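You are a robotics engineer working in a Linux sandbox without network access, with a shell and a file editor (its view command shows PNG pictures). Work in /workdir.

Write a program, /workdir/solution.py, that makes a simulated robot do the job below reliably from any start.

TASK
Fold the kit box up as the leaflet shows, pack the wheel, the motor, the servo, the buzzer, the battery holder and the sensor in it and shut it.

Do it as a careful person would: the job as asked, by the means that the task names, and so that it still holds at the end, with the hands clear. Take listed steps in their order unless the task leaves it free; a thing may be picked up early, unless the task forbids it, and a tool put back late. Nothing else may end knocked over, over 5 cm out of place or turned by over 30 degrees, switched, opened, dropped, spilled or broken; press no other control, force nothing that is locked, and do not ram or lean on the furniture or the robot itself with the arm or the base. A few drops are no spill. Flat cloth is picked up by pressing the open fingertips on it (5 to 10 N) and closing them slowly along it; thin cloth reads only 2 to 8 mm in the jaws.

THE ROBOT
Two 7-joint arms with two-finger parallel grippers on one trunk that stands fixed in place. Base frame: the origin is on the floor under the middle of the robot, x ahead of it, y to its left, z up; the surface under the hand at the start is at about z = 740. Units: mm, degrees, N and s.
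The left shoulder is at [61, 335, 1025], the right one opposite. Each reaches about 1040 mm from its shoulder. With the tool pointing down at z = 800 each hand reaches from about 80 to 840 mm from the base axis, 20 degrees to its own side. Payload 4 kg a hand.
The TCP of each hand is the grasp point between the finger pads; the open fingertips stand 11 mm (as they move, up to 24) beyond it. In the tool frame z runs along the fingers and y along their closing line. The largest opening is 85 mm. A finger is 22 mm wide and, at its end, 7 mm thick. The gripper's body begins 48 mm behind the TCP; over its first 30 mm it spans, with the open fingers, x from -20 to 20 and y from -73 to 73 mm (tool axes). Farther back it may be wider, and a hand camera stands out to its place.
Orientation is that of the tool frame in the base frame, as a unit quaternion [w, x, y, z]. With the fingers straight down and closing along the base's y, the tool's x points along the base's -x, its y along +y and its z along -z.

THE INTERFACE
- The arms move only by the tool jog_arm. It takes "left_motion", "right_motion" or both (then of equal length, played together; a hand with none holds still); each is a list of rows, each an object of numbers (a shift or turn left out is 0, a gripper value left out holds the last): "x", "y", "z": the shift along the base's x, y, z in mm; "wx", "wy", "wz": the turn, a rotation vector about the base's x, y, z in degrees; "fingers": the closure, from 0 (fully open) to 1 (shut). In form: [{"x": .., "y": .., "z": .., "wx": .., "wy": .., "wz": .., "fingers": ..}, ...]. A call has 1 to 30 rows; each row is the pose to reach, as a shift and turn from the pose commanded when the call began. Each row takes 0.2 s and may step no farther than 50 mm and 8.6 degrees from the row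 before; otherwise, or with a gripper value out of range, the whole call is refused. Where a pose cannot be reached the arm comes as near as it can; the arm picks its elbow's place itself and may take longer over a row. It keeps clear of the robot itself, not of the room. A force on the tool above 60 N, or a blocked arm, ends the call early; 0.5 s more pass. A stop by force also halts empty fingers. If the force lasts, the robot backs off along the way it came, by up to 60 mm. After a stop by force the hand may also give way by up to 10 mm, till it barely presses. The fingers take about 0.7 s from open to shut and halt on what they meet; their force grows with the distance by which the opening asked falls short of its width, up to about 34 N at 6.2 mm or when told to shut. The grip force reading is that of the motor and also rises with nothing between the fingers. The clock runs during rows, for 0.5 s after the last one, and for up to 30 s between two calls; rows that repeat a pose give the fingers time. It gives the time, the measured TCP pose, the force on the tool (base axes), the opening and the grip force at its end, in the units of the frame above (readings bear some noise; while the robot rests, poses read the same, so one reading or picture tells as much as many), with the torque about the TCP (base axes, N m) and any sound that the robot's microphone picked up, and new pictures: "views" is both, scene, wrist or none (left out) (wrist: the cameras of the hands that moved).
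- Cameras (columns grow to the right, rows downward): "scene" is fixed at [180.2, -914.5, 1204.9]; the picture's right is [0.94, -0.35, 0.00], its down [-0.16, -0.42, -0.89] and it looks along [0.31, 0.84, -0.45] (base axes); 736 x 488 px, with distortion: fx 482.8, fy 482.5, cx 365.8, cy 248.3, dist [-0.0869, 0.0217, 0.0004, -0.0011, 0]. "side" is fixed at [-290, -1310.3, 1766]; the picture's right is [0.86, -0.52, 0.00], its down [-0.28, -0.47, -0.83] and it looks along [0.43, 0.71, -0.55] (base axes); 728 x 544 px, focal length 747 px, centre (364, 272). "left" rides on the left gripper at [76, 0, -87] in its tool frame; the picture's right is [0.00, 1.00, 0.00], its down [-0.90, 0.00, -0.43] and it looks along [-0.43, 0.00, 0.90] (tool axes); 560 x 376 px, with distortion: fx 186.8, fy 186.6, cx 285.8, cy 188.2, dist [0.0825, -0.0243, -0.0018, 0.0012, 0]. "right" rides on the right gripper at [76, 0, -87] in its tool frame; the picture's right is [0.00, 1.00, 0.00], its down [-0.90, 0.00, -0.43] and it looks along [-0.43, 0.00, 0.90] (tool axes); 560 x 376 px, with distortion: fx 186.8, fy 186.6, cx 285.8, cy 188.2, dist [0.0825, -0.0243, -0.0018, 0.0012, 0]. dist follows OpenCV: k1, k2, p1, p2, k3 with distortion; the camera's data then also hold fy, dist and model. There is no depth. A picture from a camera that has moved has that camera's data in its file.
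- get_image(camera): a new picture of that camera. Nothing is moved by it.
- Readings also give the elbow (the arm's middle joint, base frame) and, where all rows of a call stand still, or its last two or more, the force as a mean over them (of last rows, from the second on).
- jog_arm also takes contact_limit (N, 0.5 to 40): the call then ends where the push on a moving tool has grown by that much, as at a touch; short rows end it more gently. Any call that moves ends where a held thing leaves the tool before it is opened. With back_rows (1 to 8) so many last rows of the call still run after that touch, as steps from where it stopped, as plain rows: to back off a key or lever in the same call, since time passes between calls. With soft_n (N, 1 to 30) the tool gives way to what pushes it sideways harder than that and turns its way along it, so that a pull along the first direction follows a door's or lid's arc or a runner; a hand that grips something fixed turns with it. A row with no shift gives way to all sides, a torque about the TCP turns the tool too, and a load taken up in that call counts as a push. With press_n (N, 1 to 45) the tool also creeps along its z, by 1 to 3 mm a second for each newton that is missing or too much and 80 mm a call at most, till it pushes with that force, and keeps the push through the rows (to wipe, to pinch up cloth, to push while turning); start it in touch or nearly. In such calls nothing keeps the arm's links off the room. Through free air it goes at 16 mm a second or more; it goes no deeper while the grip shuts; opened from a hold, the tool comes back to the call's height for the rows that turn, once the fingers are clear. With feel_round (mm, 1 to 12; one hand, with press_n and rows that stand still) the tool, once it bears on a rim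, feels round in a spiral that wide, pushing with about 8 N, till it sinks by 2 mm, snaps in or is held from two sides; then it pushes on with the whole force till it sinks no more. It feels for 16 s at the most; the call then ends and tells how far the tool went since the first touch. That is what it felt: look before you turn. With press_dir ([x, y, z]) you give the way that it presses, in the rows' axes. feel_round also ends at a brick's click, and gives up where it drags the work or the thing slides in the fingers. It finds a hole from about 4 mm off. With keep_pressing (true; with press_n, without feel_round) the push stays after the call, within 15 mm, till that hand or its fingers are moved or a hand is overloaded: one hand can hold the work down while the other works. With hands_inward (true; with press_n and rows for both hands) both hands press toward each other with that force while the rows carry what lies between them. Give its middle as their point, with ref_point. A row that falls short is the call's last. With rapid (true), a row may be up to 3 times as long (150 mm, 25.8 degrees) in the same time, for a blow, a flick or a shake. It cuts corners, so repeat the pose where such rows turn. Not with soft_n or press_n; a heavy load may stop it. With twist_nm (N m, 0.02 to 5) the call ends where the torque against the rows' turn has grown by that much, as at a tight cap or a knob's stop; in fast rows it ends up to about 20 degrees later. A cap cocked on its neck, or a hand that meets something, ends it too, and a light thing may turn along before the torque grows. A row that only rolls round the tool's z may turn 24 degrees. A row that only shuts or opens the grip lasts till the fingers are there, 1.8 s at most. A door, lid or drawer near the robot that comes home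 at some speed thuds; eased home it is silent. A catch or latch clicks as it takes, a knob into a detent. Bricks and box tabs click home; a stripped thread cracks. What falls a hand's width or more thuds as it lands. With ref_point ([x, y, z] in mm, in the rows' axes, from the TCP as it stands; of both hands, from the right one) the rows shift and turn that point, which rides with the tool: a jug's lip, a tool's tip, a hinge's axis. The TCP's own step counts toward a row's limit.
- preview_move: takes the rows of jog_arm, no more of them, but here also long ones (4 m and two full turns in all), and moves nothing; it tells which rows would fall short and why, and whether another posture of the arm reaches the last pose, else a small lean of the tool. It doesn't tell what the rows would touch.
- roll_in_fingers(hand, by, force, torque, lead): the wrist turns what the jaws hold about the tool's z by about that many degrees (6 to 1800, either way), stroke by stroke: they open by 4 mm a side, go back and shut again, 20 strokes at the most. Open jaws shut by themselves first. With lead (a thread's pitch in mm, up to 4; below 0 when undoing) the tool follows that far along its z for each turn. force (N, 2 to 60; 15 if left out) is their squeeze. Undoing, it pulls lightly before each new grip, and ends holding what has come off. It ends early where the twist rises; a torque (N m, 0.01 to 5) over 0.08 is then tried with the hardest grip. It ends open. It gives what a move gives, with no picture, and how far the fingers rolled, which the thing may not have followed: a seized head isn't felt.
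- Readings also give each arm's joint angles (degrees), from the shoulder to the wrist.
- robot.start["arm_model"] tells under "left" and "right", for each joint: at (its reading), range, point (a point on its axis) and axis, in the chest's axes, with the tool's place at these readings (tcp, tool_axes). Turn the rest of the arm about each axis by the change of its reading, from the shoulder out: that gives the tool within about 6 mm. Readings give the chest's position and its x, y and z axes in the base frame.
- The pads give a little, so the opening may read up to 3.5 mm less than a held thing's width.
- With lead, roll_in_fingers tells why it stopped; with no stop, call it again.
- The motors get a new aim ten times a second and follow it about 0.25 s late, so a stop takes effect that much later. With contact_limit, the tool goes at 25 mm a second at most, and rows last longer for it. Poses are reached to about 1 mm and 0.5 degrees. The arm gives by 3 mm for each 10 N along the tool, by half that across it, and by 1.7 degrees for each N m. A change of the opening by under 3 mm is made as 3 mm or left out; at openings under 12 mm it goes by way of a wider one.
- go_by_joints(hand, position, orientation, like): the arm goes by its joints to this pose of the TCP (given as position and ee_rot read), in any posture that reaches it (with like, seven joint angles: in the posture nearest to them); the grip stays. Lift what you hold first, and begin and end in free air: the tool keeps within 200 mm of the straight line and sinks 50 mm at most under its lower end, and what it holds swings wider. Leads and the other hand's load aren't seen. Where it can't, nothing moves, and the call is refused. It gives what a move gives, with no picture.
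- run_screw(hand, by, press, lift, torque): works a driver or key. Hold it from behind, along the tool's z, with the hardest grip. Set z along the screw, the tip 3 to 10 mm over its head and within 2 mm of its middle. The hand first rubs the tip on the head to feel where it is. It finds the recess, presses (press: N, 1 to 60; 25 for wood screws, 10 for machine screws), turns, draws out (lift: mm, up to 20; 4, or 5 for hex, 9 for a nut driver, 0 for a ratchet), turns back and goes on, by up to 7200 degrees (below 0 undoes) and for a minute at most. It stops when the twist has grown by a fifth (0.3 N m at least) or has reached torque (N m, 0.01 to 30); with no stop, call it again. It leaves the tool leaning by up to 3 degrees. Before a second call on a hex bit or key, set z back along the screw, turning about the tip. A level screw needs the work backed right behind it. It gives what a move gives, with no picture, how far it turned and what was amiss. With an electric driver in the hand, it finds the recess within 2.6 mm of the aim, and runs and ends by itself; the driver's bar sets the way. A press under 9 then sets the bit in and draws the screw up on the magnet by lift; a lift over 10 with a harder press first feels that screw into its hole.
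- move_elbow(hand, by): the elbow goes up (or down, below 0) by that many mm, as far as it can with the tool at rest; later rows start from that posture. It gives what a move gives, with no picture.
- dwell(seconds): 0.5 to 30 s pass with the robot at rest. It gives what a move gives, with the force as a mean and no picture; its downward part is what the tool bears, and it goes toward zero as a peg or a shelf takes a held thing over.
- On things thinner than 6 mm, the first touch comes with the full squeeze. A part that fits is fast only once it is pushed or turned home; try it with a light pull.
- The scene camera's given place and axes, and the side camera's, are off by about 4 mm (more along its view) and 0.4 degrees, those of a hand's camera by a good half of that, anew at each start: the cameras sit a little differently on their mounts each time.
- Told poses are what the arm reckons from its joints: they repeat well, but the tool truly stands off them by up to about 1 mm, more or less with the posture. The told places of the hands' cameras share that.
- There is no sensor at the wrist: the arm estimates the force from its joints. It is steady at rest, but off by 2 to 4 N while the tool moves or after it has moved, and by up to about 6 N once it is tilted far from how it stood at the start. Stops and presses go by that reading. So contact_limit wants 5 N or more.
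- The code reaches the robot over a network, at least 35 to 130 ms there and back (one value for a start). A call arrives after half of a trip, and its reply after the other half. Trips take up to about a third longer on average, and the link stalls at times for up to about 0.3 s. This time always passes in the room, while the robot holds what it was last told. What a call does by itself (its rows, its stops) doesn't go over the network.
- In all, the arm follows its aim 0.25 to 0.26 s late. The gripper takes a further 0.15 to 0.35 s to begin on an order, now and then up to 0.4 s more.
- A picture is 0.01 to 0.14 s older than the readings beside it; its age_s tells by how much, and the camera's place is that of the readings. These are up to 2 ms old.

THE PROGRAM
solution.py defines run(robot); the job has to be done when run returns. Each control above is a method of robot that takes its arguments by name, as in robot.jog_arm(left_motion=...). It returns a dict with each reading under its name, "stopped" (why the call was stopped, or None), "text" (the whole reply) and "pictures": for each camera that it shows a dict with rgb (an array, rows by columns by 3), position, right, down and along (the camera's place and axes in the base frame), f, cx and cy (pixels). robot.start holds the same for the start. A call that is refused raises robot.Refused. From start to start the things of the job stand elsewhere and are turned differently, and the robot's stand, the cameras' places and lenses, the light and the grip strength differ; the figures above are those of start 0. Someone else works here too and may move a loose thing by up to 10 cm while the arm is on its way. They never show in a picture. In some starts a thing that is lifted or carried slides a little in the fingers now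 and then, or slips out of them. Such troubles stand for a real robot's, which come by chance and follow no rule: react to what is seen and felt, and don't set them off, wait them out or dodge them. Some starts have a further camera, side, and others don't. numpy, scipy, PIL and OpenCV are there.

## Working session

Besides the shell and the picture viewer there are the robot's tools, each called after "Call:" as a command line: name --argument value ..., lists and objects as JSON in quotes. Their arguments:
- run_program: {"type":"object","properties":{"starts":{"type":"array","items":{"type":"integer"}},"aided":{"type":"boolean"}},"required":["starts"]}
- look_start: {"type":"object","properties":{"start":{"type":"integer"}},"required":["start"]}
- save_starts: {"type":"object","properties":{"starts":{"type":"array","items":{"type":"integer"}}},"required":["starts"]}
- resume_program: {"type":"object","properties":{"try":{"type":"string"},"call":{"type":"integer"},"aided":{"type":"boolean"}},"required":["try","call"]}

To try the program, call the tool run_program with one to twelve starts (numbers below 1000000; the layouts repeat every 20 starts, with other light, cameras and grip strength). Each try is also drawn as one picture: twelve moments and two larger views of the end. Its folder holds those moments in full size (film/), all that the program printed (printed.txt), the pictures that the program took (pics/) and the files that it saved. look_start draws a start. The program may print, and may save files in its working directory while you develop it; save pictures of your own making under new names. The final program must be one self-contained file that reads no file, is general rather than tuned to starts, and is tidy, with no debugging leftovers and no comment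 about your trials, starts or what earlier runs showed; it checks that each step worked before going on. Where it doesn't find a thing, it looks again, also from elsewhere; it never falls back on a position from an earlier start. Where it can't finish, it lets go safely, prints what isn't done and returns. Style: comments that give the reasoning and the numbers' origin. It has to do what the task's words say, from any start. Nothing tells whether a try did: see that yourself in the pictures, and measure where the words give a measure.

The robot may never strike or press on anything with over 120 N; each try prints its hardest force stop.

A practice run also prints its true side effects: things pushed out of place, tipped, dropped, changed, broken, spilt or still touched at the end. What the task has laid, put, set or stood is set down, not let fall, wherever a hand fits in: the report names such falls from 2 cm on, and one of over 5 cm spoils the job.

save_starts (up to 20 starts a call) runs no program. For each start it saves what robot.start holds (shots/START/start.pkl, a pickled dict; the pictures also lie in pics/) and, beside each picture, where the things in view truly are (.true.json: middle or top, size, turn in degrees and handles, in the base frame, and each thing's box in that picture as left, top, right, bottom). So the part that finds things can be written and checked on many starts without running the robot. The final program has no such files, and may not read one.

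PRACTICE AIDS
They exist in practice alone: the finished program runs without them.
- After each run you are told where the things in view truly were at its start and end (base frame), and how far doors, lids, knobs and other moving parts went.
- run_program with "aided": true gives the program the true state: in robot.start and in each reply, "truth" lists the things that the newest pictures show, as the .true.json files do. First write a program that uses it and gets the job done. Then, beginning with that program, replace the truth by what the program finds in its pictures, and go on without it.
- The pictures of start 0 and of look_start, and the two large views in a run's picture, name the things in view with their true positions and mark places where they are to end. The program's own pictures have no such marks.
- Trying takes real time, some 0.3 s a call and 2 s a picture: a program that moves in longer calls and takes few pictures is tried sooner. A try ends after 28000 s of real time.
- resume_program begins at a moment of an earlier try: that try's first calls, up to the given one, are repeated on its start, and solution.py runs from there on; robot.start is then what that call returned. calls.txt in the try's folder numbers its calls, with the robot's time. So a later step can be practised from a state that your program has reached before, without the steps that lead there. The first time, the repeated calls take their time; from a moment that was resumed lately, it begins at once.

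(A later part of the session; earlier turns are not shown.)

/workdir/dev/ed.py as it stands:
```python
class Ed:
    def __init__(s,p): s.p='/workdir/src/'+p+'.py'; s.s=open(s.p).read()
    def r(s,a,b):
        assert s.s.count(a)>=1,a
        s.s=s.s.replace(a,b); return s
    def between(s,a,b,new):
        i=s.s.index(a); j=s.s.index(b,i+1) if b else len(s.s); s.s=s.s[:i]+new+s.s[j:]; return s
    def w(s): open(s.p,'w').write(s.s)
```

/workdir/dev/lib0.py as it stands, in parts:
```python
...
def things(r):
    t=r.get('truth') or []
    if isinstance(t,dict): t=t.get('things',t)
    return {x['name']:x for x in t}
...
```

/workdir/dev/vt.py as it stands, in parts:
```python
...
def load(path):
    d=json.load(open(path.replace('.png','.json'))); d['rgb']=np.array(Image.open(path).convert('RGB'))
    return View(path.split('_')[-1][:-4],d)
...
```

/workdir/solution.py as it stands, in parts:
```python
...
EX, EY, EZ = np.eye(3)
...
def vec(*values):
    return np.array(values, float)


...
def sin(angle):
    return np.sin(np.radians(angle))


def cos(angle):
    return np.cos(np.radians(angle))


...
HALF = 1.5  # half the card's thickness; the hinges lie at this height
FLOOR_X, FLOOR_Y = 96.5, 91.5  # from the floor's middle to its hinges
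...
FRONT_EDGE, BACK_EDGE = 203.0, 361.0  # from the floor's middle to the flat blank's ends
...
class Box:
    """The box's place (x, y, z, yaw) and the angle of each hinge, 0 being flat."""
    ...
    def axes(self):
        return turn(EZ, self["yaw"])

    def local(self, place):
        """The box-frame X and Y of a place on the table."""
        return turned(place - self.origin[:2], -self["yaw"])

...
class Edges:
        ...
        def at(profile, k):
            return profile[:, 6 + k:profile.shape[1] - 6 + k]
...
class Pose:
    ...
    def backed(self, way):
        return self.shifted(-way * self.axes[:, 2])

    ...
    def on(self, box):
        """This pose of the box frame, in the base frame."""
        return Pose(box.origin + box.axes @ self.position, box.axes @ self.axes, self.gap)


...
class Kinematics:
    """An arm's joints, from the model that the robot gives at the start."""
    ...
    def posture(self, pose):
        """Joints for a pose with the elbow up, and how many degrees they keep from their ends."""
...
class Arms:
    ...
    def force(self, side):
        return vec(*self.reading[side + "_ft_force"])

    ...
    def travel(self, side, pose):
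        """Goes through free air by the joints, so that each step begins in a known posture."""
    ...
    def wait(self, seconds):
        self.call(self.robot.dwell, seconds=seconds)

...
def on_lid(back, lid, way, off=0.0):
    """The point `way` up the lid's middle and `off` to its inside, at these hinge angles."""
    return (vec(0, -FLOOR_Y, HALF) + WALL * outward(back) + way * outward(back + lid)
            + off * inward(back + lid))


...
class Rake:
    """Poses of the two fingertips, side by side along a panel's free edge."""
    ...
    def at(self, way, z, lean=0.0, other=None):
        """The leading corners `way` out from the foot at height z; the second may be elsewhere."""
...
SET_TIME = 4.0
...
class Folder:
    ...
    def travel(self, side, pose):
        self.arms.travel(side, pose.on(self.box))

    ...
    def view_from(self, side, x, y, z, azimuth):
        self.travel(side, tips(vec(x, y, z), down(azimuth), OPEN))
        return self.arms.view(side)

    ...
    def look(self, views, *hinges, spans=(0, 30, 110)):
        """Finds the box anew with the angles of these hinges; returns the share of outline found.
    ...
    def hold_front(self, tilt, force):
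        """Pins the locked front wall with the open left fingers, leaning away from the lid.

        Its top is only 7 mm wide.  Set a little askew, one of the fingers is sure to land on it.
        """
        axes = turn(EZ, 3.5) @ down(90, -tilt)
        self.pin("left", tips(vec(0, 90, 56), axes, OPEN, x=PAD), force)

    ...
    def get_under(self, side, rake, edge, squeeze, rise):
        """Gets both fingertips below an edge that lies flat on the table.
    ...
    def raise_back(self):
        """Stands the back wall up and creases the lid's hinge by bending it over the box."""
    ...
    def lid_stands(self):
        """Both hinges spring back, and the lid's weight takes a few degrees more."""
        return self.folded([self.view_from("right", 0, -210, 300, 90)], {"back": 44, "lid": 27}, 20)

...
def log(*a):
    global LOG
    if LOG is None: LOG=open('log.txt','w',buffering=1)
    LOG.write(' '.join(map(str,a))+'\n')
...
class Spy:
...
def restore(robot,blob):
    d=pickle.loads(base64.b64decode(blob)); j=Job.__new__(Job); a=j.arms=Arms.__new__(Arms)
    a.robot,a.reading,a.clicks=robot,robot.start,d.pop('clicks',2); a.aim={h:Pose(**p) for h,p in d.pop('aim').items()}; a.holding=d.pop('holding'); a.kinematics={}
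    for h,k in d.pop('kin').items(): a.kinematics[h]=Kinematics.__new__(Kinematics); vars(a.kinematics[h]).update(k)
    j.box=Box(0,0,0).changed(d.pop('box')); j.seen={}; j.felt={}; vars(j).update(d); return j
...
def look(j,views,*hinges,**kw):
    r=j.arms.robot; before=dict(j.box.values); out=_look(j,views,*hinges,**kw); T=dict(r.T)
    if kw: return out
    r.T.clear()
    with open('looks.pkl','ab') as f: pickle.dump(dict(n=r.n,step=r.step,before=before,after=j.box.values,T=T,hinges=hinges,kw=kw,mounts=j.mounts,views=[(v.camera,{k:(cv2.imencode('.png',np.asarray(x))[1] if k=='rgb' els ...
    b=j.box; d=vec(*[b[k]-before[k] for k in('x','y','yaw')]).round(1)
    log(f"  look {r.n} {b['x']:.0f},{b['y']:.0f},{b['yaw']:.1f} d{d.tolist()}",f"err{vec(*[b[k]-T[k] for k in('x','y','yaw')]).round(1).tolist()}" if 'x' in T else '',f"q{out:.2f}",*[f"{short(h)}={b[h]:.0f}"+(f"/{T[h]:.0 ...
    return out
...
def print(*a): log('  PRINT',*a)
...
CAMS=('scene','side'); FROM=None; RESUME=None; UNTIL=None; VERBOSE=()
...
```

View /workdir/v/m.png

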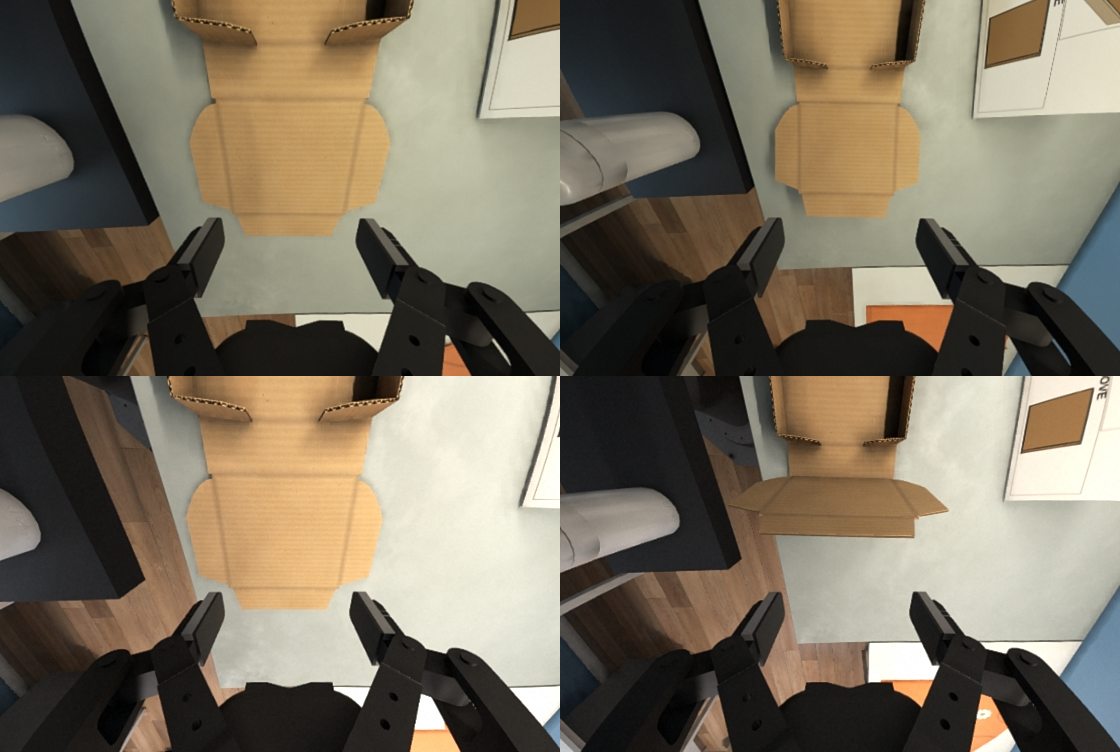

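Call:
run_program --starts '[32,37]' --aided true

```text
start 32: the program ran to its end; ended at 683 s after 495 calls; force stops 0; side effects: none; picture: runs/084_start32/film.png
truly, at the start (base frame, mm): kit box middle [398.0, -117.0, 741.0], turned 180.0 degrees; wheel middle [494.0, 358.0, 758.0], turned -68.0 degrees; kit box inside top [398.0, -119.0, 743.0], turned 180.0 degrees; motor middle [409.0, 323.0, 760.0], turned 24.0 degrees; servo middle [438.0, 249.0, 759.0], turned 19.0 degrees; buzzer middle [524.0, 280.0, 758.0], turned 17.0 degrees; battery holder middle [319.0, 288.0, 758.0], turned 20.0 degrees; sensor middle [349.0, 213.0, 758.0], turned 25.0 degrees; kit box front wall middle [398.0, 1.0, 741.0], turned to -0.0 degrees (shut 90.0, open 0.0); kit box left front ear middle [521.0, 0.0, 741.0], turned to -0.0 degrees (shut 90.0, open 0.0); kit box left side middle [522.0, -117.0, 741.0], turned to 0.0 degrees (shut 90.0, open 0.0); kit box wall top middle [399.0, 31.0, 741.0], turned to -0.0 degrees (shut 90.0, open 0.0); kit box inner wall middle [399.0, 60.0, 741.0], turned to -0.0 degrees (shut 90.0, open 0.0); box leaflet middle [702.0, -98.0, 873.0], turned -80.0 degrees; goods board middle [416.0, 283.0, 744.0], turned -68.0 degrees; kit box right front ear middle [275.0, 0.0, 741.0], turned to -0.0 degrees (shut 90.0, open 0.0)
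truly, at the end (base frame, mm): kit box middle [412.0, -133.0, 741.0], turned 175.0 degrees; wheel middle [494.0, 358.0, 758.0], turned -68.0 degrees; kit box inside top [412.0, -135.0, 743.0], turned 175.0 degrees; motor middle [409.0, 323.0, 760.0], turned 24.0 degrees; servo middle [438.0, 249.0, 759.0], turned 19.0 degrees; buzzer middle [524.0, 280.0, 758.0], turned 17.0 degrees; battery holder middle [319.0, 288.0, 758.0], turned 20.0 degrees; sensor middle [349.0, 213.0, 758.0], turned 25.0 degrees; kit box wall top middle [420.0, -45.0, 794.0], turned to 94.4 degrees (shut 90.0, open 0.0); kit box inner wall middle [420.0, -49.0, 768.0], turned to 84.8 degrees (shut 90.0, open 0.0); kit box front wall middle [420.0, -41.0, 768.0], turned to 89.5 degrees (shut 90.0, open 0.0); kit box lid flap middle [389.0, -386.0, 899.0], turned to 45.9 degrees (shut 90.0, open 0.0); kit box right front ear middle [353.0, -39.0, 768.0], turned to 89.6 degrees (shut 90.0, open 0.0); kit box left side middle [508.0, -142.0, 768.0], turned to 90.2 degrees (shut 90.0, open 0.0); kit box right side middle [316.0, -124.0, 768.0], turned to 89.7 degrees (shut 90.0, open 0.0); kit box right back ear middle [337.0, -217.0, 768.0], turned to 85.6 degrees (shut 90.0, open 0.0)
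truly, parts that move: kit box front wall turns from 90 (shut) to 0 (open) degrees: -0 at the start, -0 to 90.5 on the way, 89.5 at the end; kit box left front ear turns from 90 (shut) to 0 (open) degrees: -0 at the start, -61.1 to 147.6 on the way, 89.6 at the end; kit box left side turns from 90 (shut) to 0 (open) degrees: 0 at the start, 0 to 155.7 on the way, 90.2 at the end; kit box wall top turns from 90 (shut) to 0 (open) degrees: -0 at the start, -0 to 97.9 on the way, 94.4 at the end; kit box inner wall turns from 90 (shut) to 0 (open) degrees: -0 at the start, -0.1 to 108.6 on the way, 84.8 at the end; kit box right front ear turns from 90 (shut) to 0 (open) degrees: -0 at the start, -34 to 148.2 on the way, 89.6 at the end; kit box back wall turns from 90 (shut) to 0 (open) degrees: -0 at the start, -0.9 to 8.9 on the way, 8.8 at the end; kit box right side turns from 90 (shut) to 0 (open) degrees: 0 at the start, 0 to 148.3 on the way, 89.7 at the end

start 37: the program ran to its end; ended at 510 s after 292 calls; force stops 0; side effects: kit box front is still touched; kit box roll is still touched; picture: runs/084_start37/film.png
truly, at the start (base frame, mm): kit box middle [458.0, -98.0, 741.0], turned -179.0 degrees; wheel middle [369.0, 191.0, 758.0], turned 88.0 degrees; kit box inside top [458.0, -100.0, 743.0], turned -179.0 degrees; motor middle [460.0, 190.0, 760.0], turned 180.0 degrees; servo middle [464.0, 269.0, 759.0], turned 175.0 degrees; buzzer middle [372.0, 275.0, 758.0], turned 173.0 degrees; battery holder middle [557.0, 186.0, 758.0], turned 176.0 degrees; sensor middle [560.0, 266.0, 758.0], turned -179.0 degrees; goods board middle [470.0, 229.0, 744.0], turned 88.0 degrees; kit box right front ear middle [332.0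, 16.0, 741.0], turned to -0.0 degrees (shut 90.0, open 0.0); kit box right side middle [335.0, -101.0, 741.0], turned to 0.0 degrees (shut 90.0, open 0.0); kit box front wall middle [455.0, 20.0, 741.0], turned to -0.0 degrees (shut 90.0, open 0.0); kit box wall top middle [454.0, 50.0, 741.0], turned to -0.0 degrees (shut 90.0, open 0.0); kit box inner wall middle [454.0, 79.0, 741.0], turned to -0.0 degrees (shut 90.0, open 0.0); kit box right back ear middle [338.0, -219.0, 741.0], turned to 0.0 degrees (shut 90.0, open 0.0); kit box back wall middle [461.0, -217.0, 741.0], turned to -0.0 degrees (shut 90.0, open 0.0)
truly, at the end (base frame, mm): kit box middle [452.0, -130.0, 741.0], turned 178.0 degrees; wheel middle [369.0, 191.0, 758.0], turned 88.0 degrees; kit box inside top [452.0, -132.0, 743.0], turned 178.0 degrees; motor middle [460.0, 190.0, 760.0], turned 180.0 degrees; servo middle [464.0, 269.0, 759.0], turned 175.0 degrees; buzzer middle [372.0, 275.0, 758.0], turned 173.0 degrees; battery holder middle [557.0, 186.0, 758.0], turned 176.0 degrees; sensor middle [560.0, 266.0, 758.0], turned -179.0 degrees; kit box wall top middle [455.0, -43.0, 794.0], turned to 90.2 degrees (shut 90.0, open 0.0); kit box inner wall middle [455.0, -46.0, 768.0], turned to 89.0 degrees (shut 90.0, open 0.0); kit box front wall middle [455.0, -39.0, 768.0], turned to 90.4 degrees (shut 90.0, open 0.0); kit box lid flap middle [446.0, -322.0, 963.0], turned to -0.7 degrees (shut 90.0, open 0.0); kit box right side middle [356.0, -127.0, 768.0], turned to 89.3 degrees (shut 90.0, open 0.0); kit box left side middle [549.0, -133.0, 768.0], turned to 89.9 degrees (shut 90.0, open 0.0); kit box right back ear middle [382.0, -218.0, 768.0], turned to 86.0 degrees (shut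 90.0, open 0.0); kit box left back ear middle [517.0, -222.0, 768.0], turned to 86.6 degrees (shut 90.0, open 0.0)
truly, parts that move: kit box right front ear turns from 90 (shut) to 0 (open) degrees: -0 at the start, -30.4 to 148 on the way, 89.6 at the end; kit box right side turns from 90 (shut) to 0 (open) degrees: 0 at the start, 0 to 147.5 on the way, 89.3 at the end; kit box front wall turns from 90 (shut) to 0 (open) degrees: -0 at the start, -0 to 90.5 on the way, 90.4 at the end; kit box wall top turns from 90 (shut) to 0 (open) degrees: -0 at the start, -0.2 to 97.7 on the way, 90.2 at the end; kit box inner wall turns from 90 (shut) to 0 (open) degrees: -0 at the start, -0.9 to 109 on the way, 89 at the end; kit box right back ear turns from 90 (shut) to 0 (open) degrees: 0 at the start, -30.4 to 147.4 on the way, 86 at the end; kit box back wall turns from 90 (shut) to 0 (open) degrees: -0 at the start, -0.3 to 90.5 on the way, 43.4 at the end; kit box left side turns from 90 (shut) to 0 (open) degrees: 0 at the start, 0 to 153.5 on the way, 89.9 at the end
```

```bash
cd /workdir; for s in 32 37; do echo == $s; sed -n '/^# back/,$p' runs/084_start$s/log.txt | cut -c1-150 | head -48; done
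```

```text
== 32
# back call 204 t=447 real 373
    207 jog e194 l[-1,2,1]g85 r[1,3,0]g0 x=416 y=-139 yaw=-3 back=0 ear+-=86 ear--=86 side+=90 side-=90 top=90 inner=90 front=90
    210 jog e194 l[-1,2,1]g85 r[2,2,0]g0
    213 go_ e194 l[0,2,1]g85 r[3,2,1]g0 lid=-0 wing-=0
    216 jog e194 l[0,2,1]g85 r[3,1,1]g85
    219 go_ e151 l[-1,1,1]g85 r[2,1,1]g85
    222 jog e153 l[0,2,0]g85 r[2,1,1]g85
  look 223 415,-139,-2.9 d[-0.5, -0.9, -0.0] err[-0.6, -0.2, 0.1] q0.87 (top 90) (inner 90) (ear-- 86) (ear+- 86)
    226 go_ e235 l[-2,3,0]g85 r[2,0,1]g85
    229 jog e236 l[-2,3,0]g85 r[2,0,1]g85
    232 jog e231 l[-2,3,0]g85 r[2,1,0]g85
    235 jog e233 l[-5,6,31]g86 r[3,1,0]g85 top=91 inner=88
    238 jog e235 l[-3,2,28]g86 r[3,1,0]g85
    241 jog e237 l[-2,1,30]g86 r[3,1,0]g85
    244 go_ e237 l[-2,2,30]g86 r[1,1,-1]g85
    247 jog e237 l[-2,2,30]g86 r[1,0,-1]g85
  look 248 416,-140,-3.1 d[1.0, -0.6, -0.2] err[0.4, -0.8, -0.1] q0.95 (ear-- 86) (ear+- 86)
    251 go_ e237 l[-2,2,30]g86 r[2,1,0]g85 flap=0
    254 jog e237 l[-2,2,30]g86 r[1,1,0]g85
    257 jog e237 l[-2,3,30]g86 r[2,1,0]g85 wing+=0
    260 jog e237 l[-2,3,29]g86 r[2,-7,0]g85
  touch 260 -0.3 F7
    263 jog e237 l[-2,3,30]g86 r[2,-9,0]g85
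    266 jog e237 l[-2,4,30]g86 r[0,-8,-1]g85 lid=2
    269 jog e238 l[-3,5,30]g86 r[1,0,-1]g85 lid=52 flap=3
    272 jog e238 l[-3,5,31]g86 r[1,2,-1]g85 lid=59
    275 jog e238 l[-2,3,30]g86 r[0,1,5]g86 lid=125 flap=5
    278 dwe e238 l[-3,3,30]g86 r[1,1,4]g86
    281 jog e238 l[-3,4,30]g86 r[2,1,1]g85 flap=2
    284 jog e238 l[-2,4,30]g87 r[0,0,-1]g85
    287 go_ e238 l[-2,4,30]g87 r[2,1,-1]g85
    290 jog e238 l[-2,4,30]g87 r[2,1,-1]g85
  look 291 416,-139,-3.5 d[0.0, 0.1, -0.0] err[-0.0, -0.6, 0.5] q0.96 back=11 lid=68/125 (ear-- 86) (ear+- 86)
  CHECK FAILED 291
  PRINT Not yet right: back.
    294 jog e233 l[-3,3,-1]g85 r[2,1,-1]g85
    297 jog e242 l[-3,4,0]g85 r[2,1,-1]g85 lid=66
    300 go_ e150 l[0,2,1]g85 r[3,0,-1]g85
    303 jog e151 l[0,2,1]g85 r[3,0,-1]g85
    306 go_ e150 l[0,3,0]g85 r[3,0,-1]g85
    309 jog e152 l[-2,3,1]g85 r[3,0,-1]g85
  look 310 414,-137,-3.7 d[-1.6, 1.9, -0.1] err[-0.6, 0.4, 0.3] q0.90 (ear-- 86) (ear+- 86)
    313 go_ e236 l[-2,3,0]g85 r[2,0,0]g85
    316 jog e236 l[-2,2,0]g85 r[2,0,0]g85
    319 jog e231 l[-3,3,1]g85 r[2,0,-1]g85
    322 jog e232 l[-4,8,31]g86 r[2,0,-1]g85
    325 jog e235 l[-2,1,28]g86 r[2,0,-1]g85
    328 jog e236 l[-2,1,30]g86 r[2,0,-1]g85
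== 37
# back call 205 t=445 real 393
    208 jog e194 l[-1,1,2]g85 r[1,0,-1]g0 x=452 y=-133 yaw=-1 back=0 ear+-=86 ear--=85 side+=90 side-=89 top=90 inner=90 front=90
    211 jog e194 l[-2,2,2]g85 r[1,0,0]g0
    214 go_ e194 l[-2,1,1]g85 r[0,1,-2]g0 lid=-0 wing+=0
    217 jog e194 l[-2,2,1]g85 r[0,1,-2]g85
    220 go_ e148 l[2,1,0]g85 r[0,1,-2]g85
    223 jog e148 l[1,1,0]g85 r[0,1,-2]g85
  look 224 451,-134,-1.3 d[-1.5, -1.3, 0.0] err[-0.6, -0.6, -0.3] q0.85 (top 90) (inner 90) (ear-- 85) (ear+- 86)
    227 go_ e239 l[-3,2,3]g85 r[-1,1,-2]g85
    230 jog e239 l[-2,1,3]g85 r[-1,1,-2]g85
    233 jog e232 l[-2,1,4]g85 r[0,0,-2]g85
    236 jog e234 l[-4,4,31]g86 r[0,0,-2]g85
    239 jog e235 l[-2,3,28]g86 r[0,0,-2]g85
    242 jog e236 l[-1,2,30]g86 r[0,0,-2]g85
    245 go_ e236 l[-1,2,30]g86 r[0,1,-2]g85
    248 jog e236 l[-1,2,29]g86 r[0,1,-3]g85
  look 249 453,-133,-1.5 d[2.1, 0.5, -0.2] err[1.5, -0.1, 0.5] q0.96 (top 90) (inner 89) (ear-- 85) (ear+- 86)
    252 go_ e236 l[-2,2,29]g86 r[0,1,-1]g85 flap=0
    255 jog e236 l[-2,2,29]g86 r[0,1,-1]g85
    258 jog e236 l[-2,3,30]g86 r[0,-1,-1]g85 wing-=0
    261 jog e236 l[-2,2,29]g86 r[0,-9,-1]g85
  touch 261 -0.8 F9
    264 jog e236 l[-2,3,29]g86 r[1,-11,-1]g85
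    267 jog e237 l[-2,4,30]g86 r[-2,-8,3]g85 y=-130 lid=2
    270 jog e237 l[-2,5,29]g86 r[0,-2,-3]g85 lid=22 flap=3
    273 jog e237 l[-2,5,28]g86 r[0,-2,-2]g85
    276 jog e237 l[-4,4,30]g86 r[1,-1,0]g85 back=90 ear--=90 lid=57 flap=-1
    279 dwe e237 l[-3,4,29]g86 r[1,-2,-1]g85
    282 jog e237 l[-3,4,29]g86 r[0,0,-3]g85 back=43 ear--=86 lid=28
    285 jog e237 l[-3,4,30]g86 r[1,-2,-3]g85
    288 go_ e236 l[-2,3,29]g86 r[-2,-1,-1]g85
    291 jog e236 l[-2,3,29]g86 r[0,-2,-1]g85
  look 292 453,-130,-1.7 d[0.0, 0.1, -0.0] err[1.4, -0.2, 0.3] q0.83 back=43/43 lid=29/28 (top 90) (inner 89) (ear-- 86) (ear+- 87)
# finished 292 509.8 482
```

```bash
cd /workdir; python3 - <<'P'
import sys; sys.path.insert(0,'dev')
from ed import Ed
Ed('f_fold').between('    def raise_back(self):','    def lid_stands(','''    def raise_back(self):
        """Lifts the back strip by its end, and then stands the back wall up from close by.

        Pushed at the end, the lid's hinge gives as readily as the wall's.  Pushed 45 mm above the
        lid's hinge, the wall's bears nearly twice as much.
        """
        rake = Rake(vec(0, 0, 0), -EY, EX, camera_out=True)
        at_end = partial(rake.under, FLOOR_Y, BACK_EDGE)

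        def behind(back, lid, way, lean):
            _, y, z = on_lid(back, lid, way, -HALF)
            return rake.at(-y, z, lean)
        self.hold_front(35, 30)
        self.look([self.view_from("right", 0, -220, 170, 90)])
        self.travel("right", rake.at(BACK_EDGE + 7, 110))
        self.get_under("right", rake, BACK_EDGE, 5, 12)
        self.move("right", *(at_end(*row) for row in (
            (3, 5, 10, 4), (6, 15, 11, 3), (10, 25, 13, 2), (20, 25, 15, 1), (35, 25, 18, 0),
            (50, 25, 20, 0), (62, 25, 22, 0))), step=12)
        # The lid stays 20 degrees steeper than the hand, whose body would else lean on it.
        self.move("right", *(behind(25, 53, way, 35) for way in (180, 110, 40)), step=15)
        # At 58 degrees the flap is still clear of the holding hand.
        self.move("right", *(behind(*row) for row in (
            (45, 50, 42, 35), (70, 45, 45, 35), (90, 42, 48, 35), (90, 58, 52, 35))), step=8)
        self.arms.wait(SET_TIME)
        self.move("right", behind(90, 42, 48, 35), behind(70, 40, 70, 35), behind(50, 32, 100, 35),
                  behind(44, 27, 150, 40).backed(120), step=25)

''').w()
P
cat > dev/bk.sh <<'EOF'
# bk.sh run offset : back-wall test, one call for each waypoint
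cd /workdir; ./mkd '' '' $1 back; cat >> solution.py <<E
def run(robot):
    global SPY; SPY=spy=Spy(robot,RESUME[1]); j=restore(spy,RESUME[2]); spy.job=j; spy.step='x'
    mv=j.move; k=[0]
    def move(side,*poses,**o):
        for p in poses:
            mv(side,p,**o)
            if side=='right' and p.position[2]>25 and p.axes[2,2]>-.999:
                F=j.arms.force('right'),j.arms.force('left'); spy.things.clear()
                for c in CAMS:
                    try: cv2.imwrite(f'v{spy.n}_{c}.png',np.asarray(spy.get_image(camera=c)['pictures'][c]['rgb'])[...,::-1])
                    except spy.Refused: pass
                t=spy.things.get('kit box lid'); b=None
                if t:
                    y=j.box.local(vec(*t['centre'][:2]))[1]+91.5; z=t['centre'][2]-741.5; l=t['now']
                    b=round(np.degrees(np.arctan2(z,-y)-np.arctan2(86*sin(l),53.5+86*cos(l))))
                bx=spy.things.get('kit box',{})
                log(spy.n,'back',b,spy.things.get('kit box back wall',{}).get('now'),'lid',t and t['now'],'flap',spy.things.get('kit box lid flap',{}).get('now'),'box',bx.get('centre'),bx.get('tilt'),np.round(F).astype(int).tolist())
    j.move=move
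    try: j.raise_back(); log('stands',j.lid_stands())
    except Exception: log('FAIL',traceback.format_exc()[-600:])
E
EOF
bash dev/bk.sh 084_start32; python3 - <<'P'
import pickle,sys,numpy as np
sys.path.insert(0,'/workdir'); import solution as s
st=pickle.load(open('/workdir/shots/12/start.pkl','rb')); K=s.Kinematics(st,'right')
for x in(400,460):
  for y in (-130,-200):
    box=s.Box(x,y,0); r=s.Rake(s.vec(0,0,0),-s.EY,s.EX,camera_out=True)
    print(x,y,[(round(K.posture(p.on(box))[1]),round(K.posture(p.on(box))[0][6])) for p in(r.at(368,110),r.at(361,0),r.at(330,90,25),r.at(220,230,25),r.at(150,60,35),r.at(50,85,35))])
P
```

```text
400 -130 [(31, -62), (26, -61), (38, -35), (37, -53), (23, -25), (19, -31)]
400 -200 [(38, -54), (33, -53), (48, -32), (42, -47), (29, -26), (22, -30)]
460 -130 [(41, -66), (36, -66), (48, -40), (45, -57), (34, -34), (30, -40)]
460 -200 [(48, -58), (43, -58), (50, -38), (40, -51), (40, -33), (33, -38)]resume at call 204
```

Call:
resume_program --try "084_start32" --call 204 --aided true

```text
start 32: the program ran to its end; ended at 532 s after 84 calls; force stops 0; side effects: kit box front is still touched; kit box roll is still touched; picture: runs/085_start32/film.png
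truly, at the start (base frame, mm): kit box middle [398.0, -117.0, 741.0], turned 180.0 degrees; wheel middle [494.0, 358.0, 758.0], turned -68.0 degrees; kit box inside top [398.0, -119.0, 743.0], turned 180.0 degrees; motor middle [409.0, 323.0, 760.0], turned 24.0 degrees; servo middle [438.0, 249.0, 759.0], turned 19.0 degrees; buzzer middle [524.0, 280.0, 758.0], turned 17.0 degrees; battery holder middle [319.0, 288.0, 758.0], turned 20.0 degrees; sensor middle [349.0, 213.0, 758.0], turned 25.0 degrees; kit box front wall middle [398.0, 1.0, 741.0], turned to -0.0 degrees (shut 90.0, open 0.0); kit box left front ear middle [521.0, 0.0, 741.0], turned to -0.0 degrees (shut 90.0, open 0.0); kit box left side middle [522.0, -117.0, 741.0], turned to 0.0 degrees (shut 90.0, open 0.0); kit box wall top middle [399.0, 31.0, 741.0], turned to -0.0 degrees (shut 90.0, open 0.0); kit box inner wall middle [399.0, 60.0, 741.0], turned to -0.0 degrees (shut 90.0, open 0.0); box leaflet middle [702.0, -98.0, 873.0], turned -80.0 degrees; goods board middle [416.0, 283.0, 744.0], turned -68.0 degrees; kit box right front ear middle [275.0, 0.0, 741.0], turned to -0.0 degrees (shut 90.0, open 0.0)
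truly, at the end (base frame, mm): kit box middle [416.0, -137.0, 741.0], turned 176.0 degrees; wheel middle [494.0, 358.0, 758.0], turned -68.0 degrees; kit box inside top [415.0, -139.0, 743.0], turned 176.0 degrees; motor middle [409.0, 323.0, 760.0], turned 24.0 degrees; servo middle [438.0, 249.0, 759.0], turned 19.0 degrees; buzzer middle [524.0, 280.0, 758.0], turned 17.0 degrees; battery holder middle [319.0, 288.0, 758.0], turned 20.0 degrees; sensor middle [349.0, 213.0, 758.0], turned 25.0 degrees; kit box wall top middle [421.0, -49.0, 794.0], turned to 93.2 degrees (shut 90.0, open 0.0); kit box inner wall middle [421.0, -53.0, 768.0], turned to 86.0 degrees (shut 90.0, open 0.0); kit box front wall middle [421.0, -46.0, 768.0], turned to 89.5 degrees (shut 90.0, open 0.0); kit box lid flap middle [404.0, -325.0, 943.0], turned to 1.0 degrees (shut 90.0, open 0.0); kit box right side middle [319.0, -131.0, 768.0], turned to 89.6 degrees (shut 90.0, open 0.0); kit box left side middle [512.0, -143.0, 768.0], turned to 90.2 degrees (shut 90.0, open 0.0); kit box right back ear middle [343.0, -223.0, 768.0], turned to 85.4 degrees (shut 90.0, open 0.0); kit box left back ear middle [477.0, -232.0, 768.0], turned to 85.7 degrees (shut 90.0, open 0.0)
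truly, parts that move: kit box front wall turns from 90 (shut) to 0 (open) degrees: -0 at the start, -0 to 90.5 on the way, 89.5 at the end; kit box left front ear turns from 90 (shut) to 0 (open) degrees: -0 at the start, -61.1 to 147.6 on the way, 89.6 at the end; kit box left side turns from 90 (shut) to 0 (open) degrees: 0 at the start, 0 to 155.7 on the way, 90.2 at the end; kit box wall top turns from 90 (shut) to 0 (open) degrees: -0 at the start, -0 to 97.9 on the way, 93.2 at the end; kit box inner wall turns from 90 (shut) to 0 (open) degrees: -0 at the start, -0.1 to 108.6 on the way, 86 at the end; kit box right front ear turns from 90 (shut) to 0 (open) degrees: -0 at the start, -34 to 148.2 on the way, 89.6 at the end; kit box back wall turns from 90 (shut) to 0 (open) degrees: -0 at the start, -0 to 34.7 on the way, 20.6 at the end; kit box right side turns from 90 (shut) to 0 (open) degrees: 0 at the start, 0 to 148.3 on the way, 89.6 at the end
```

```bash
cd /workdir; cat $(ls -d runs/* | tail -1)/log.txt | cut -c1-150
```

```text
  look 211 415,-139,-2.9 d[-0.7, -0.4, -0.1] err[-0.8, 0.3, 0.1] q0.86 (top 90) (inner 90) (ear-- 86) (ear+- 86)
  look 220 416,-140,-3.0 d[0.9, -1.2, -0.1] err[0.1, -0.9, 0.0] q0.96 (top 90) (inner 89) (ear-- 86) (ear+- 86)
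  touch 226 -0.4 F7
236 back 3 None lid 4.4 flap 0.1 box [416.0, -137.0, 742.0] 0 [[1, -3, -2], [-3, 4, 30]]
239 back 6 None lid 6.3 flap 0.3 box [416.0, -137.0, 742.0] 0 [[2, -2, -1], [-3, 3, 30]]
242 back 11 None lid 11.6 flap 1.7 box [416.0, -137.0, 742.0] 0 [[0, -4, 1], [-3, 3, 29]]
245 back 20 None lid 20.4 flap 2.8 box [416.0, -137.0, 744.0] 2 [[0, -1, 1], [-3, 4, 30]]
248 back 25 None lid 33.6 flap 2.9 box [416.0, -137.0, 746.0] 3 [[0, 2, -1], [-3, 6, 30]]
251 back 29 None lid 44.0 flap 2.8 box [416.0, -137.0, 747.0] 3 [[0, 2, 0], [-3, 6, 30]]
254 back 22 None lid 57.8 flap 2.1 box [416.0, -137.0, 743.0] 1 [[0, 1, 1], [-3, 4, 28]]
257 back 13 None lid 68.3 flap 1.1 box [416.0, -137.0, 742.0] 0 [[1, 0, 1], [-4, 4, 30]]
260 back 11 10.2 lid 73.2 flap None box [416.0, -137.0, 741.0] 0 [[2, 0, 3], [-3, 4, 30]]
263 back 26 21.5 lid 80.2 flap None box [416.0, -137.0, 745.0] 2 [[2, -2, 0], [-3, 6, 30]]
266 back 37 34.5 lid 90.8 flap None box [416.0, -137.0, 743.0] 1 [[0, 0, -1], [-3, 4, 30]]
269 back 35 33.4 lid 107.9 flap 1.0 box [416.0, -137.0, 742.0] 0 [[2, 2, -1], [-3, 3, 30]]
272 back 34 31.8 lid 117.5 flap 1.0 box [416.0, -137.0, 741.0] 0 [[0, 0, 1], [-3, 4, 30]]
276 back 24 21.4 lid 117.8 flap 1.0 box [416.0, -137.0, 741.0] 0 [[0, 1, 0], [-3, 4, 30]]
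279 back 23 20.6 lid 98.3 flap 1.0 box [416.0, -137.0, 742.0] 0 [[2, 3, -1], [-3, 4, 30]]
282 back 16 None lid 75.4 flap 1.0 box [416.0, -137.0, 741.0] 0 [[1, 2, 1], [-3, 4, 31]]
285 back None None lid None flap 1.0 box [416.0, -137.0, 741.0] 0 [[0, 0, 0], [-3, 4, 30]]
  look 288 415,-138,-3.6 d[0.0, 0.1, -0.0] err[-0.5, -1.3, 0.4] q0.95 back=14/21 lid=63/75 (ear-- 85) (ear+- 86)
stands False
```

```bash
cd /workdir; cp src/f_fold.py dev/f_fold_low.py; python3 - <<'P'
s=open('/workdir/dev/final_083.py').read()
old=s[s.index('    def raise_back(self):'):s.index('    def lid_stands(')]
import sys; sys.path.insert(0,'dev')
from ed import Ed
Ed('f_fold').between('    def raise_back(self):','    def lid_stands(',old).w()
P
sed -i "s/'box',bx.get('centre')/'ears',[spy.things.get(f'kit box {e} back ear',{}).get('now') for e in('left','right')],'box',bx.get('centre')/; s/^    j.move=move$/    \$2\n    j.move=move/" dev/bk.sh; bash dev/bk.sh 084_start37; grep -h "ear+-=\|ear--=" runs/082*/log.txt runs/084*/log.txt | grep look | grep -o "ear[+-]-=[0-9]*/[0-9]*" | sort | uniq -c
```

```text
      1 ear+-=86/85
      7 ear+-=86/86
      3 ear+-=87/86
      1 ear+-=90/86
      3 ear--=85/85
      3 ear--=86/86
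      1 ear--=87/86
      1 ear--=88/85
      3 ear--=88/86
      1 ear--=89/86resume at call 205
```

Call:
resume_program --try "084_start37" --call 205 --aided true

```text
start 37: the program ran to its end; ended at 524 s after 94 calls; force stops 0; side effects: kit box front is still touched; kit box roll is still touched; picture: runs/086_start37/film.png
truly, at the start (base frame, mm): kit box middle [458.0, -98.0, 741.0], turned -179.0 degrees; wheel middle [369.0, 191.0, 758.0], turned 88.0 degrees; kit box inside top [458.0, -100.0, 743.0], turned -179.0 degrees; motor middle [460.0, 190.0, 760.0], turned 180.0 degrees; servo middle [464.0, 269.0, 759.0], turned 175.0 degrees; buzzer middle [372.0, 275.0, 758.0], turned 173.0 degrees; battery holder middle [557.0, 186.0, 758.0], turned 176.0 degrees; sensor middle [560.0, 266.0, 758.0], turned -179.0 degrees; goods board middle [470.0, 229.0, 744.0], turned 88.0 degrees; kit box right front ear middle [332.0, 16.0, 741.0], turned to -0.0 degrees (shut 90.0, open 0.0); kit box right side middle [335.0, -101.0, 741.0], turned to 0.0 degrees (shut 90.0, open 0.0); kit box front wall middle [455.0, 20.0, 741.0], turned to -0.0 degrees (shut 90.0, open 0.0); kit box wall top middle [454.0, 50.0, 741.0], turned to -0.0 degrees (shut 90.0, open 0.0); kit box inner wall middle [454.0, 79.0, 741.0], turned to -0.0 degrees (shut 90.0, open 0.0); kit box right back ear middle [338.0, -219.0, 741.0], turned to 0.0 degrees (shut 90.0, open 0.0); kit box back wall middle [461.0, -217.0, 741.0], turned to -0.0 degrees (shut 90.0, open 0.0)
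truly, at the end (base frame, mm): kit box middle [452.0, -131.0, 741.0], turned 178.0 degrees; wheel middle [369.0, 191.0, 758.0], turned 88.0 degrees; kit box inside top [452.0, -133.0, 743.0], turned 178.0 degrees; motor middle [460.0, 190.0, 760.0], turned 180.0 degrees; servo middle [464.0, 269.0, 759.0], turned 175.0 degrees; buzzer middle [372.0, 275.0, 758.0], turned 173.0 degrees; battery holder middle [557.0, 186.0, 758.0], turned 176.0 degrees; kit box wall top middle [455.0, -44.0, 794.0], turned to 91.6 degrees (shut 90.0, open 0.0); kit box inner wall middle [455.0, -47.0, 768.0], turned to 87.6 degrees (shut 90.0, open 0.0); kit box front wall middle [455.0, -40.0, 768.0], turned to 90.5 degrees (shut 90.0, open 0.0); kit box lid flap middle [447.0, -319.0, 965.0], turned to -0.9 degrees (shut 90.0, open 0.0); kit box right side middle [356.0, -128.0, 768.0], turned to 89.5 degrees (shut 90.0, open 0.0); kit box left side middle [549.0, -134.0, 768.0], turned to 89.9 degrees (shut 90.0, open 0.0); kit box right back ear middle [382.0, -219.0, 768.0], turned to 86.2 degrees (shut 90.0, open 0.0); kit box left back ear middle [517.0, -223.0, 768.0], turned to 86.6 degrees (shut 90.0, open 0.0); kit box lid middle [448.0, -286.0, 861.0], turned to 28.8 degrees (shut 90.0, open 0.0)
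truly, parts that move: kit box right front ear turns from 90 (shut) to 0 (open) degrees: -0 at the start, -30.4 to 148 on the way, 90.7 at the end; kit box right side turns from 90 (shut) to 0 (open) degrees: 0 at the start, 0 to 147.5 on the way, 89.5 at the end; kit box front wall turns from 90 (shut) to 0 (open) degrees: -0 at the start, -0 to 90.5 on the way, 90.5 at the end; kit box wall top turns from 90 (shut) to 0 (open) degrees: -0 at the start, -0.2 to 97.7 on the way, 91.6 at the end; kit box inner wall turns from 90 (shut) to 0 (open) degrees: -0 at the start, -0.9 to 109 on the way, 87.6 at the end; kit box right back ear turns from 90 (shut) to 0 (open) degrees: 0 at the start, -30.4 to 147.4 on the way, 86.2 at the end; kit box back wall turns from 90 (shut) to 0 (open) degrees: -0 at the start, -0 to 90.5 on the way, 44.1 at the end; kit box left side turns from 90 (shut) to 0 (open) degrees: 0 at the start, 0 to 153.5 on the way, 89.9 at the end
```

```bash
cd /workdir; cat $(ls -d runs/* | tail -1)/log.txt | cut -c1-150
```

```text
  look 212 451,-134,-1.3 d[-1.5, -1.5, 0.1] err[-0.6, -1.8, -0.3] q0.83 (top 90) (inner 90) (ear-- 85) (ear+- 86)
  look 221 454,-133,-1.5 d[2.4, 0.7, -0.2] err[1.8, -0.1, -0.5] q0.98 (top 91) (inner 88) (ear-- 85) (ear+- 86)
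  touch 227 -0.6 F8
237 back 3 None lid 4.5 flap 0.1 ears [None, None] box [453.0, -131.0, 741.0] 0 [[0, -5, -2], [-2, 4, 30]]
240 back 5 None lid 6.6 flap 0.2 ears [None, None] box [453.0, -131.0, 741.0] 0 [[-1, -4, -2], [-2, 3, 30]]
243 back 11 None lid 11.9 flap 2.0 ears [None, None] box [453.0, -131.0, 741.0] 0 [[2, -4, 0], [-2, 3, 29]]
246 back 20 None lid 19.2 flap 2.9 ears [None, None] box [453.0, -131.0, 742.0] 1 [[0, 0, -3], [-2, 4, 30]]
249 back 30 None lid 24.7 flap 2.9 ears [None, None] box [453.0, -131.0, 742.0] 0 [[0, -2, -2], [-2, 4, 30]]
252 back 42 None lid 29.2 flap 2.8 ears [None, None] box [453.0, -131.0, 742.0] 0 [[-1, -2, -2], [-2, 4, 31]]
255 back 57 None lid 29.2 flap 2.7 ears [None, None] box [453.0, -131.0, 742.0] 0 [[2, -2, -3], [-2, 3, 30]]
258 back 67 None lid 29.0 flap 2.6 ears [None, 88.0] box [453.0, -131.0, 741.0] 0 [[0, -1, -1], [-2, 3, 30]]
261 back 80 79.6 lid 27.9 flap 2.3 ears [None, None] box [453.0, -131.0, 741.0] 0 [[1, -1, 0], [-2, 3, 30]]
264 back 91 90.5 lid 29.4 flap 1.3 ears [None, 90.0] box [453.0, -131.0, 742.0] 0 [[0, -3, -1], [-3, 3, 31]]
267 back 91 90.5 lid 44.3 flap 1.1 ears [90.0, None] box [453.0, -131.0, 741.0] 0 [[2, 0, -1], [-2, 3, 30]]
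270 back 91 90.4 lid 57.3 flap -2.7 ears [89.9, None] box [453.0, -131.0, 741.0] 0 [[2, 0, 2], [-2, 3, 30]]
274 back 90 88.7 lid 46.7 flap -1.2 ears [89.5, None] box [452.0, -131.0, 741.0] 0 [[1, 0, 0], [-2, 3, 30]]
277 back 80 79.4 lid 43.2 flap -1.2 ears [None, 88.9] box [452.0, -131.0, 741.0] 0 [[1, 0, -1], [-2, 3, 30]]
280 back 71 None lid 39.7 flap -0.9 ears [None, 88.3] box [452.0, -131.0, 741.0] 0 [[0, 0, -1], [-2, 3, 30]]
283 back 62 None lid 36.1 flap -0.9 ears [None, 87.7] box [452.0, -131.0, 741.0] 0 [[0, 1, 0], [-2, 2, 29]]
286 back 55 None lid 33.0 flap -0.9 ears [None, None] box [452.0, -131.0, 741.0] 0 [[1, 1, -1], [-2, 3, 30]]
289 back 47 None lid 29.7 flap -0.9 ears [None, None] box [452.0, -131.0, 741.0] 0 [[0, 2, -4], [-2, 3, 30]]
292 back 45 None lid 28.8 flap -0.9 ears [None, None] box [452.0, -131.0, 741.0] 0 [[1, -1, 0], [-2, 3, 30]]
295 back 45 None lid 28.8 flap -0.9 ears [86.6, 86.2] box [452.0, -131.0, 741.0] 0 [[-1, 1, -2], [-2, 3, 30]]
  look 299 454,-131,-1.7 d[0.0, 0.0, 0.0] err[1.6, 0.1, 0.3] q0.84 back=43/44 lid=29/29 (ear-- 86) (ear+- 87)
stands True
```

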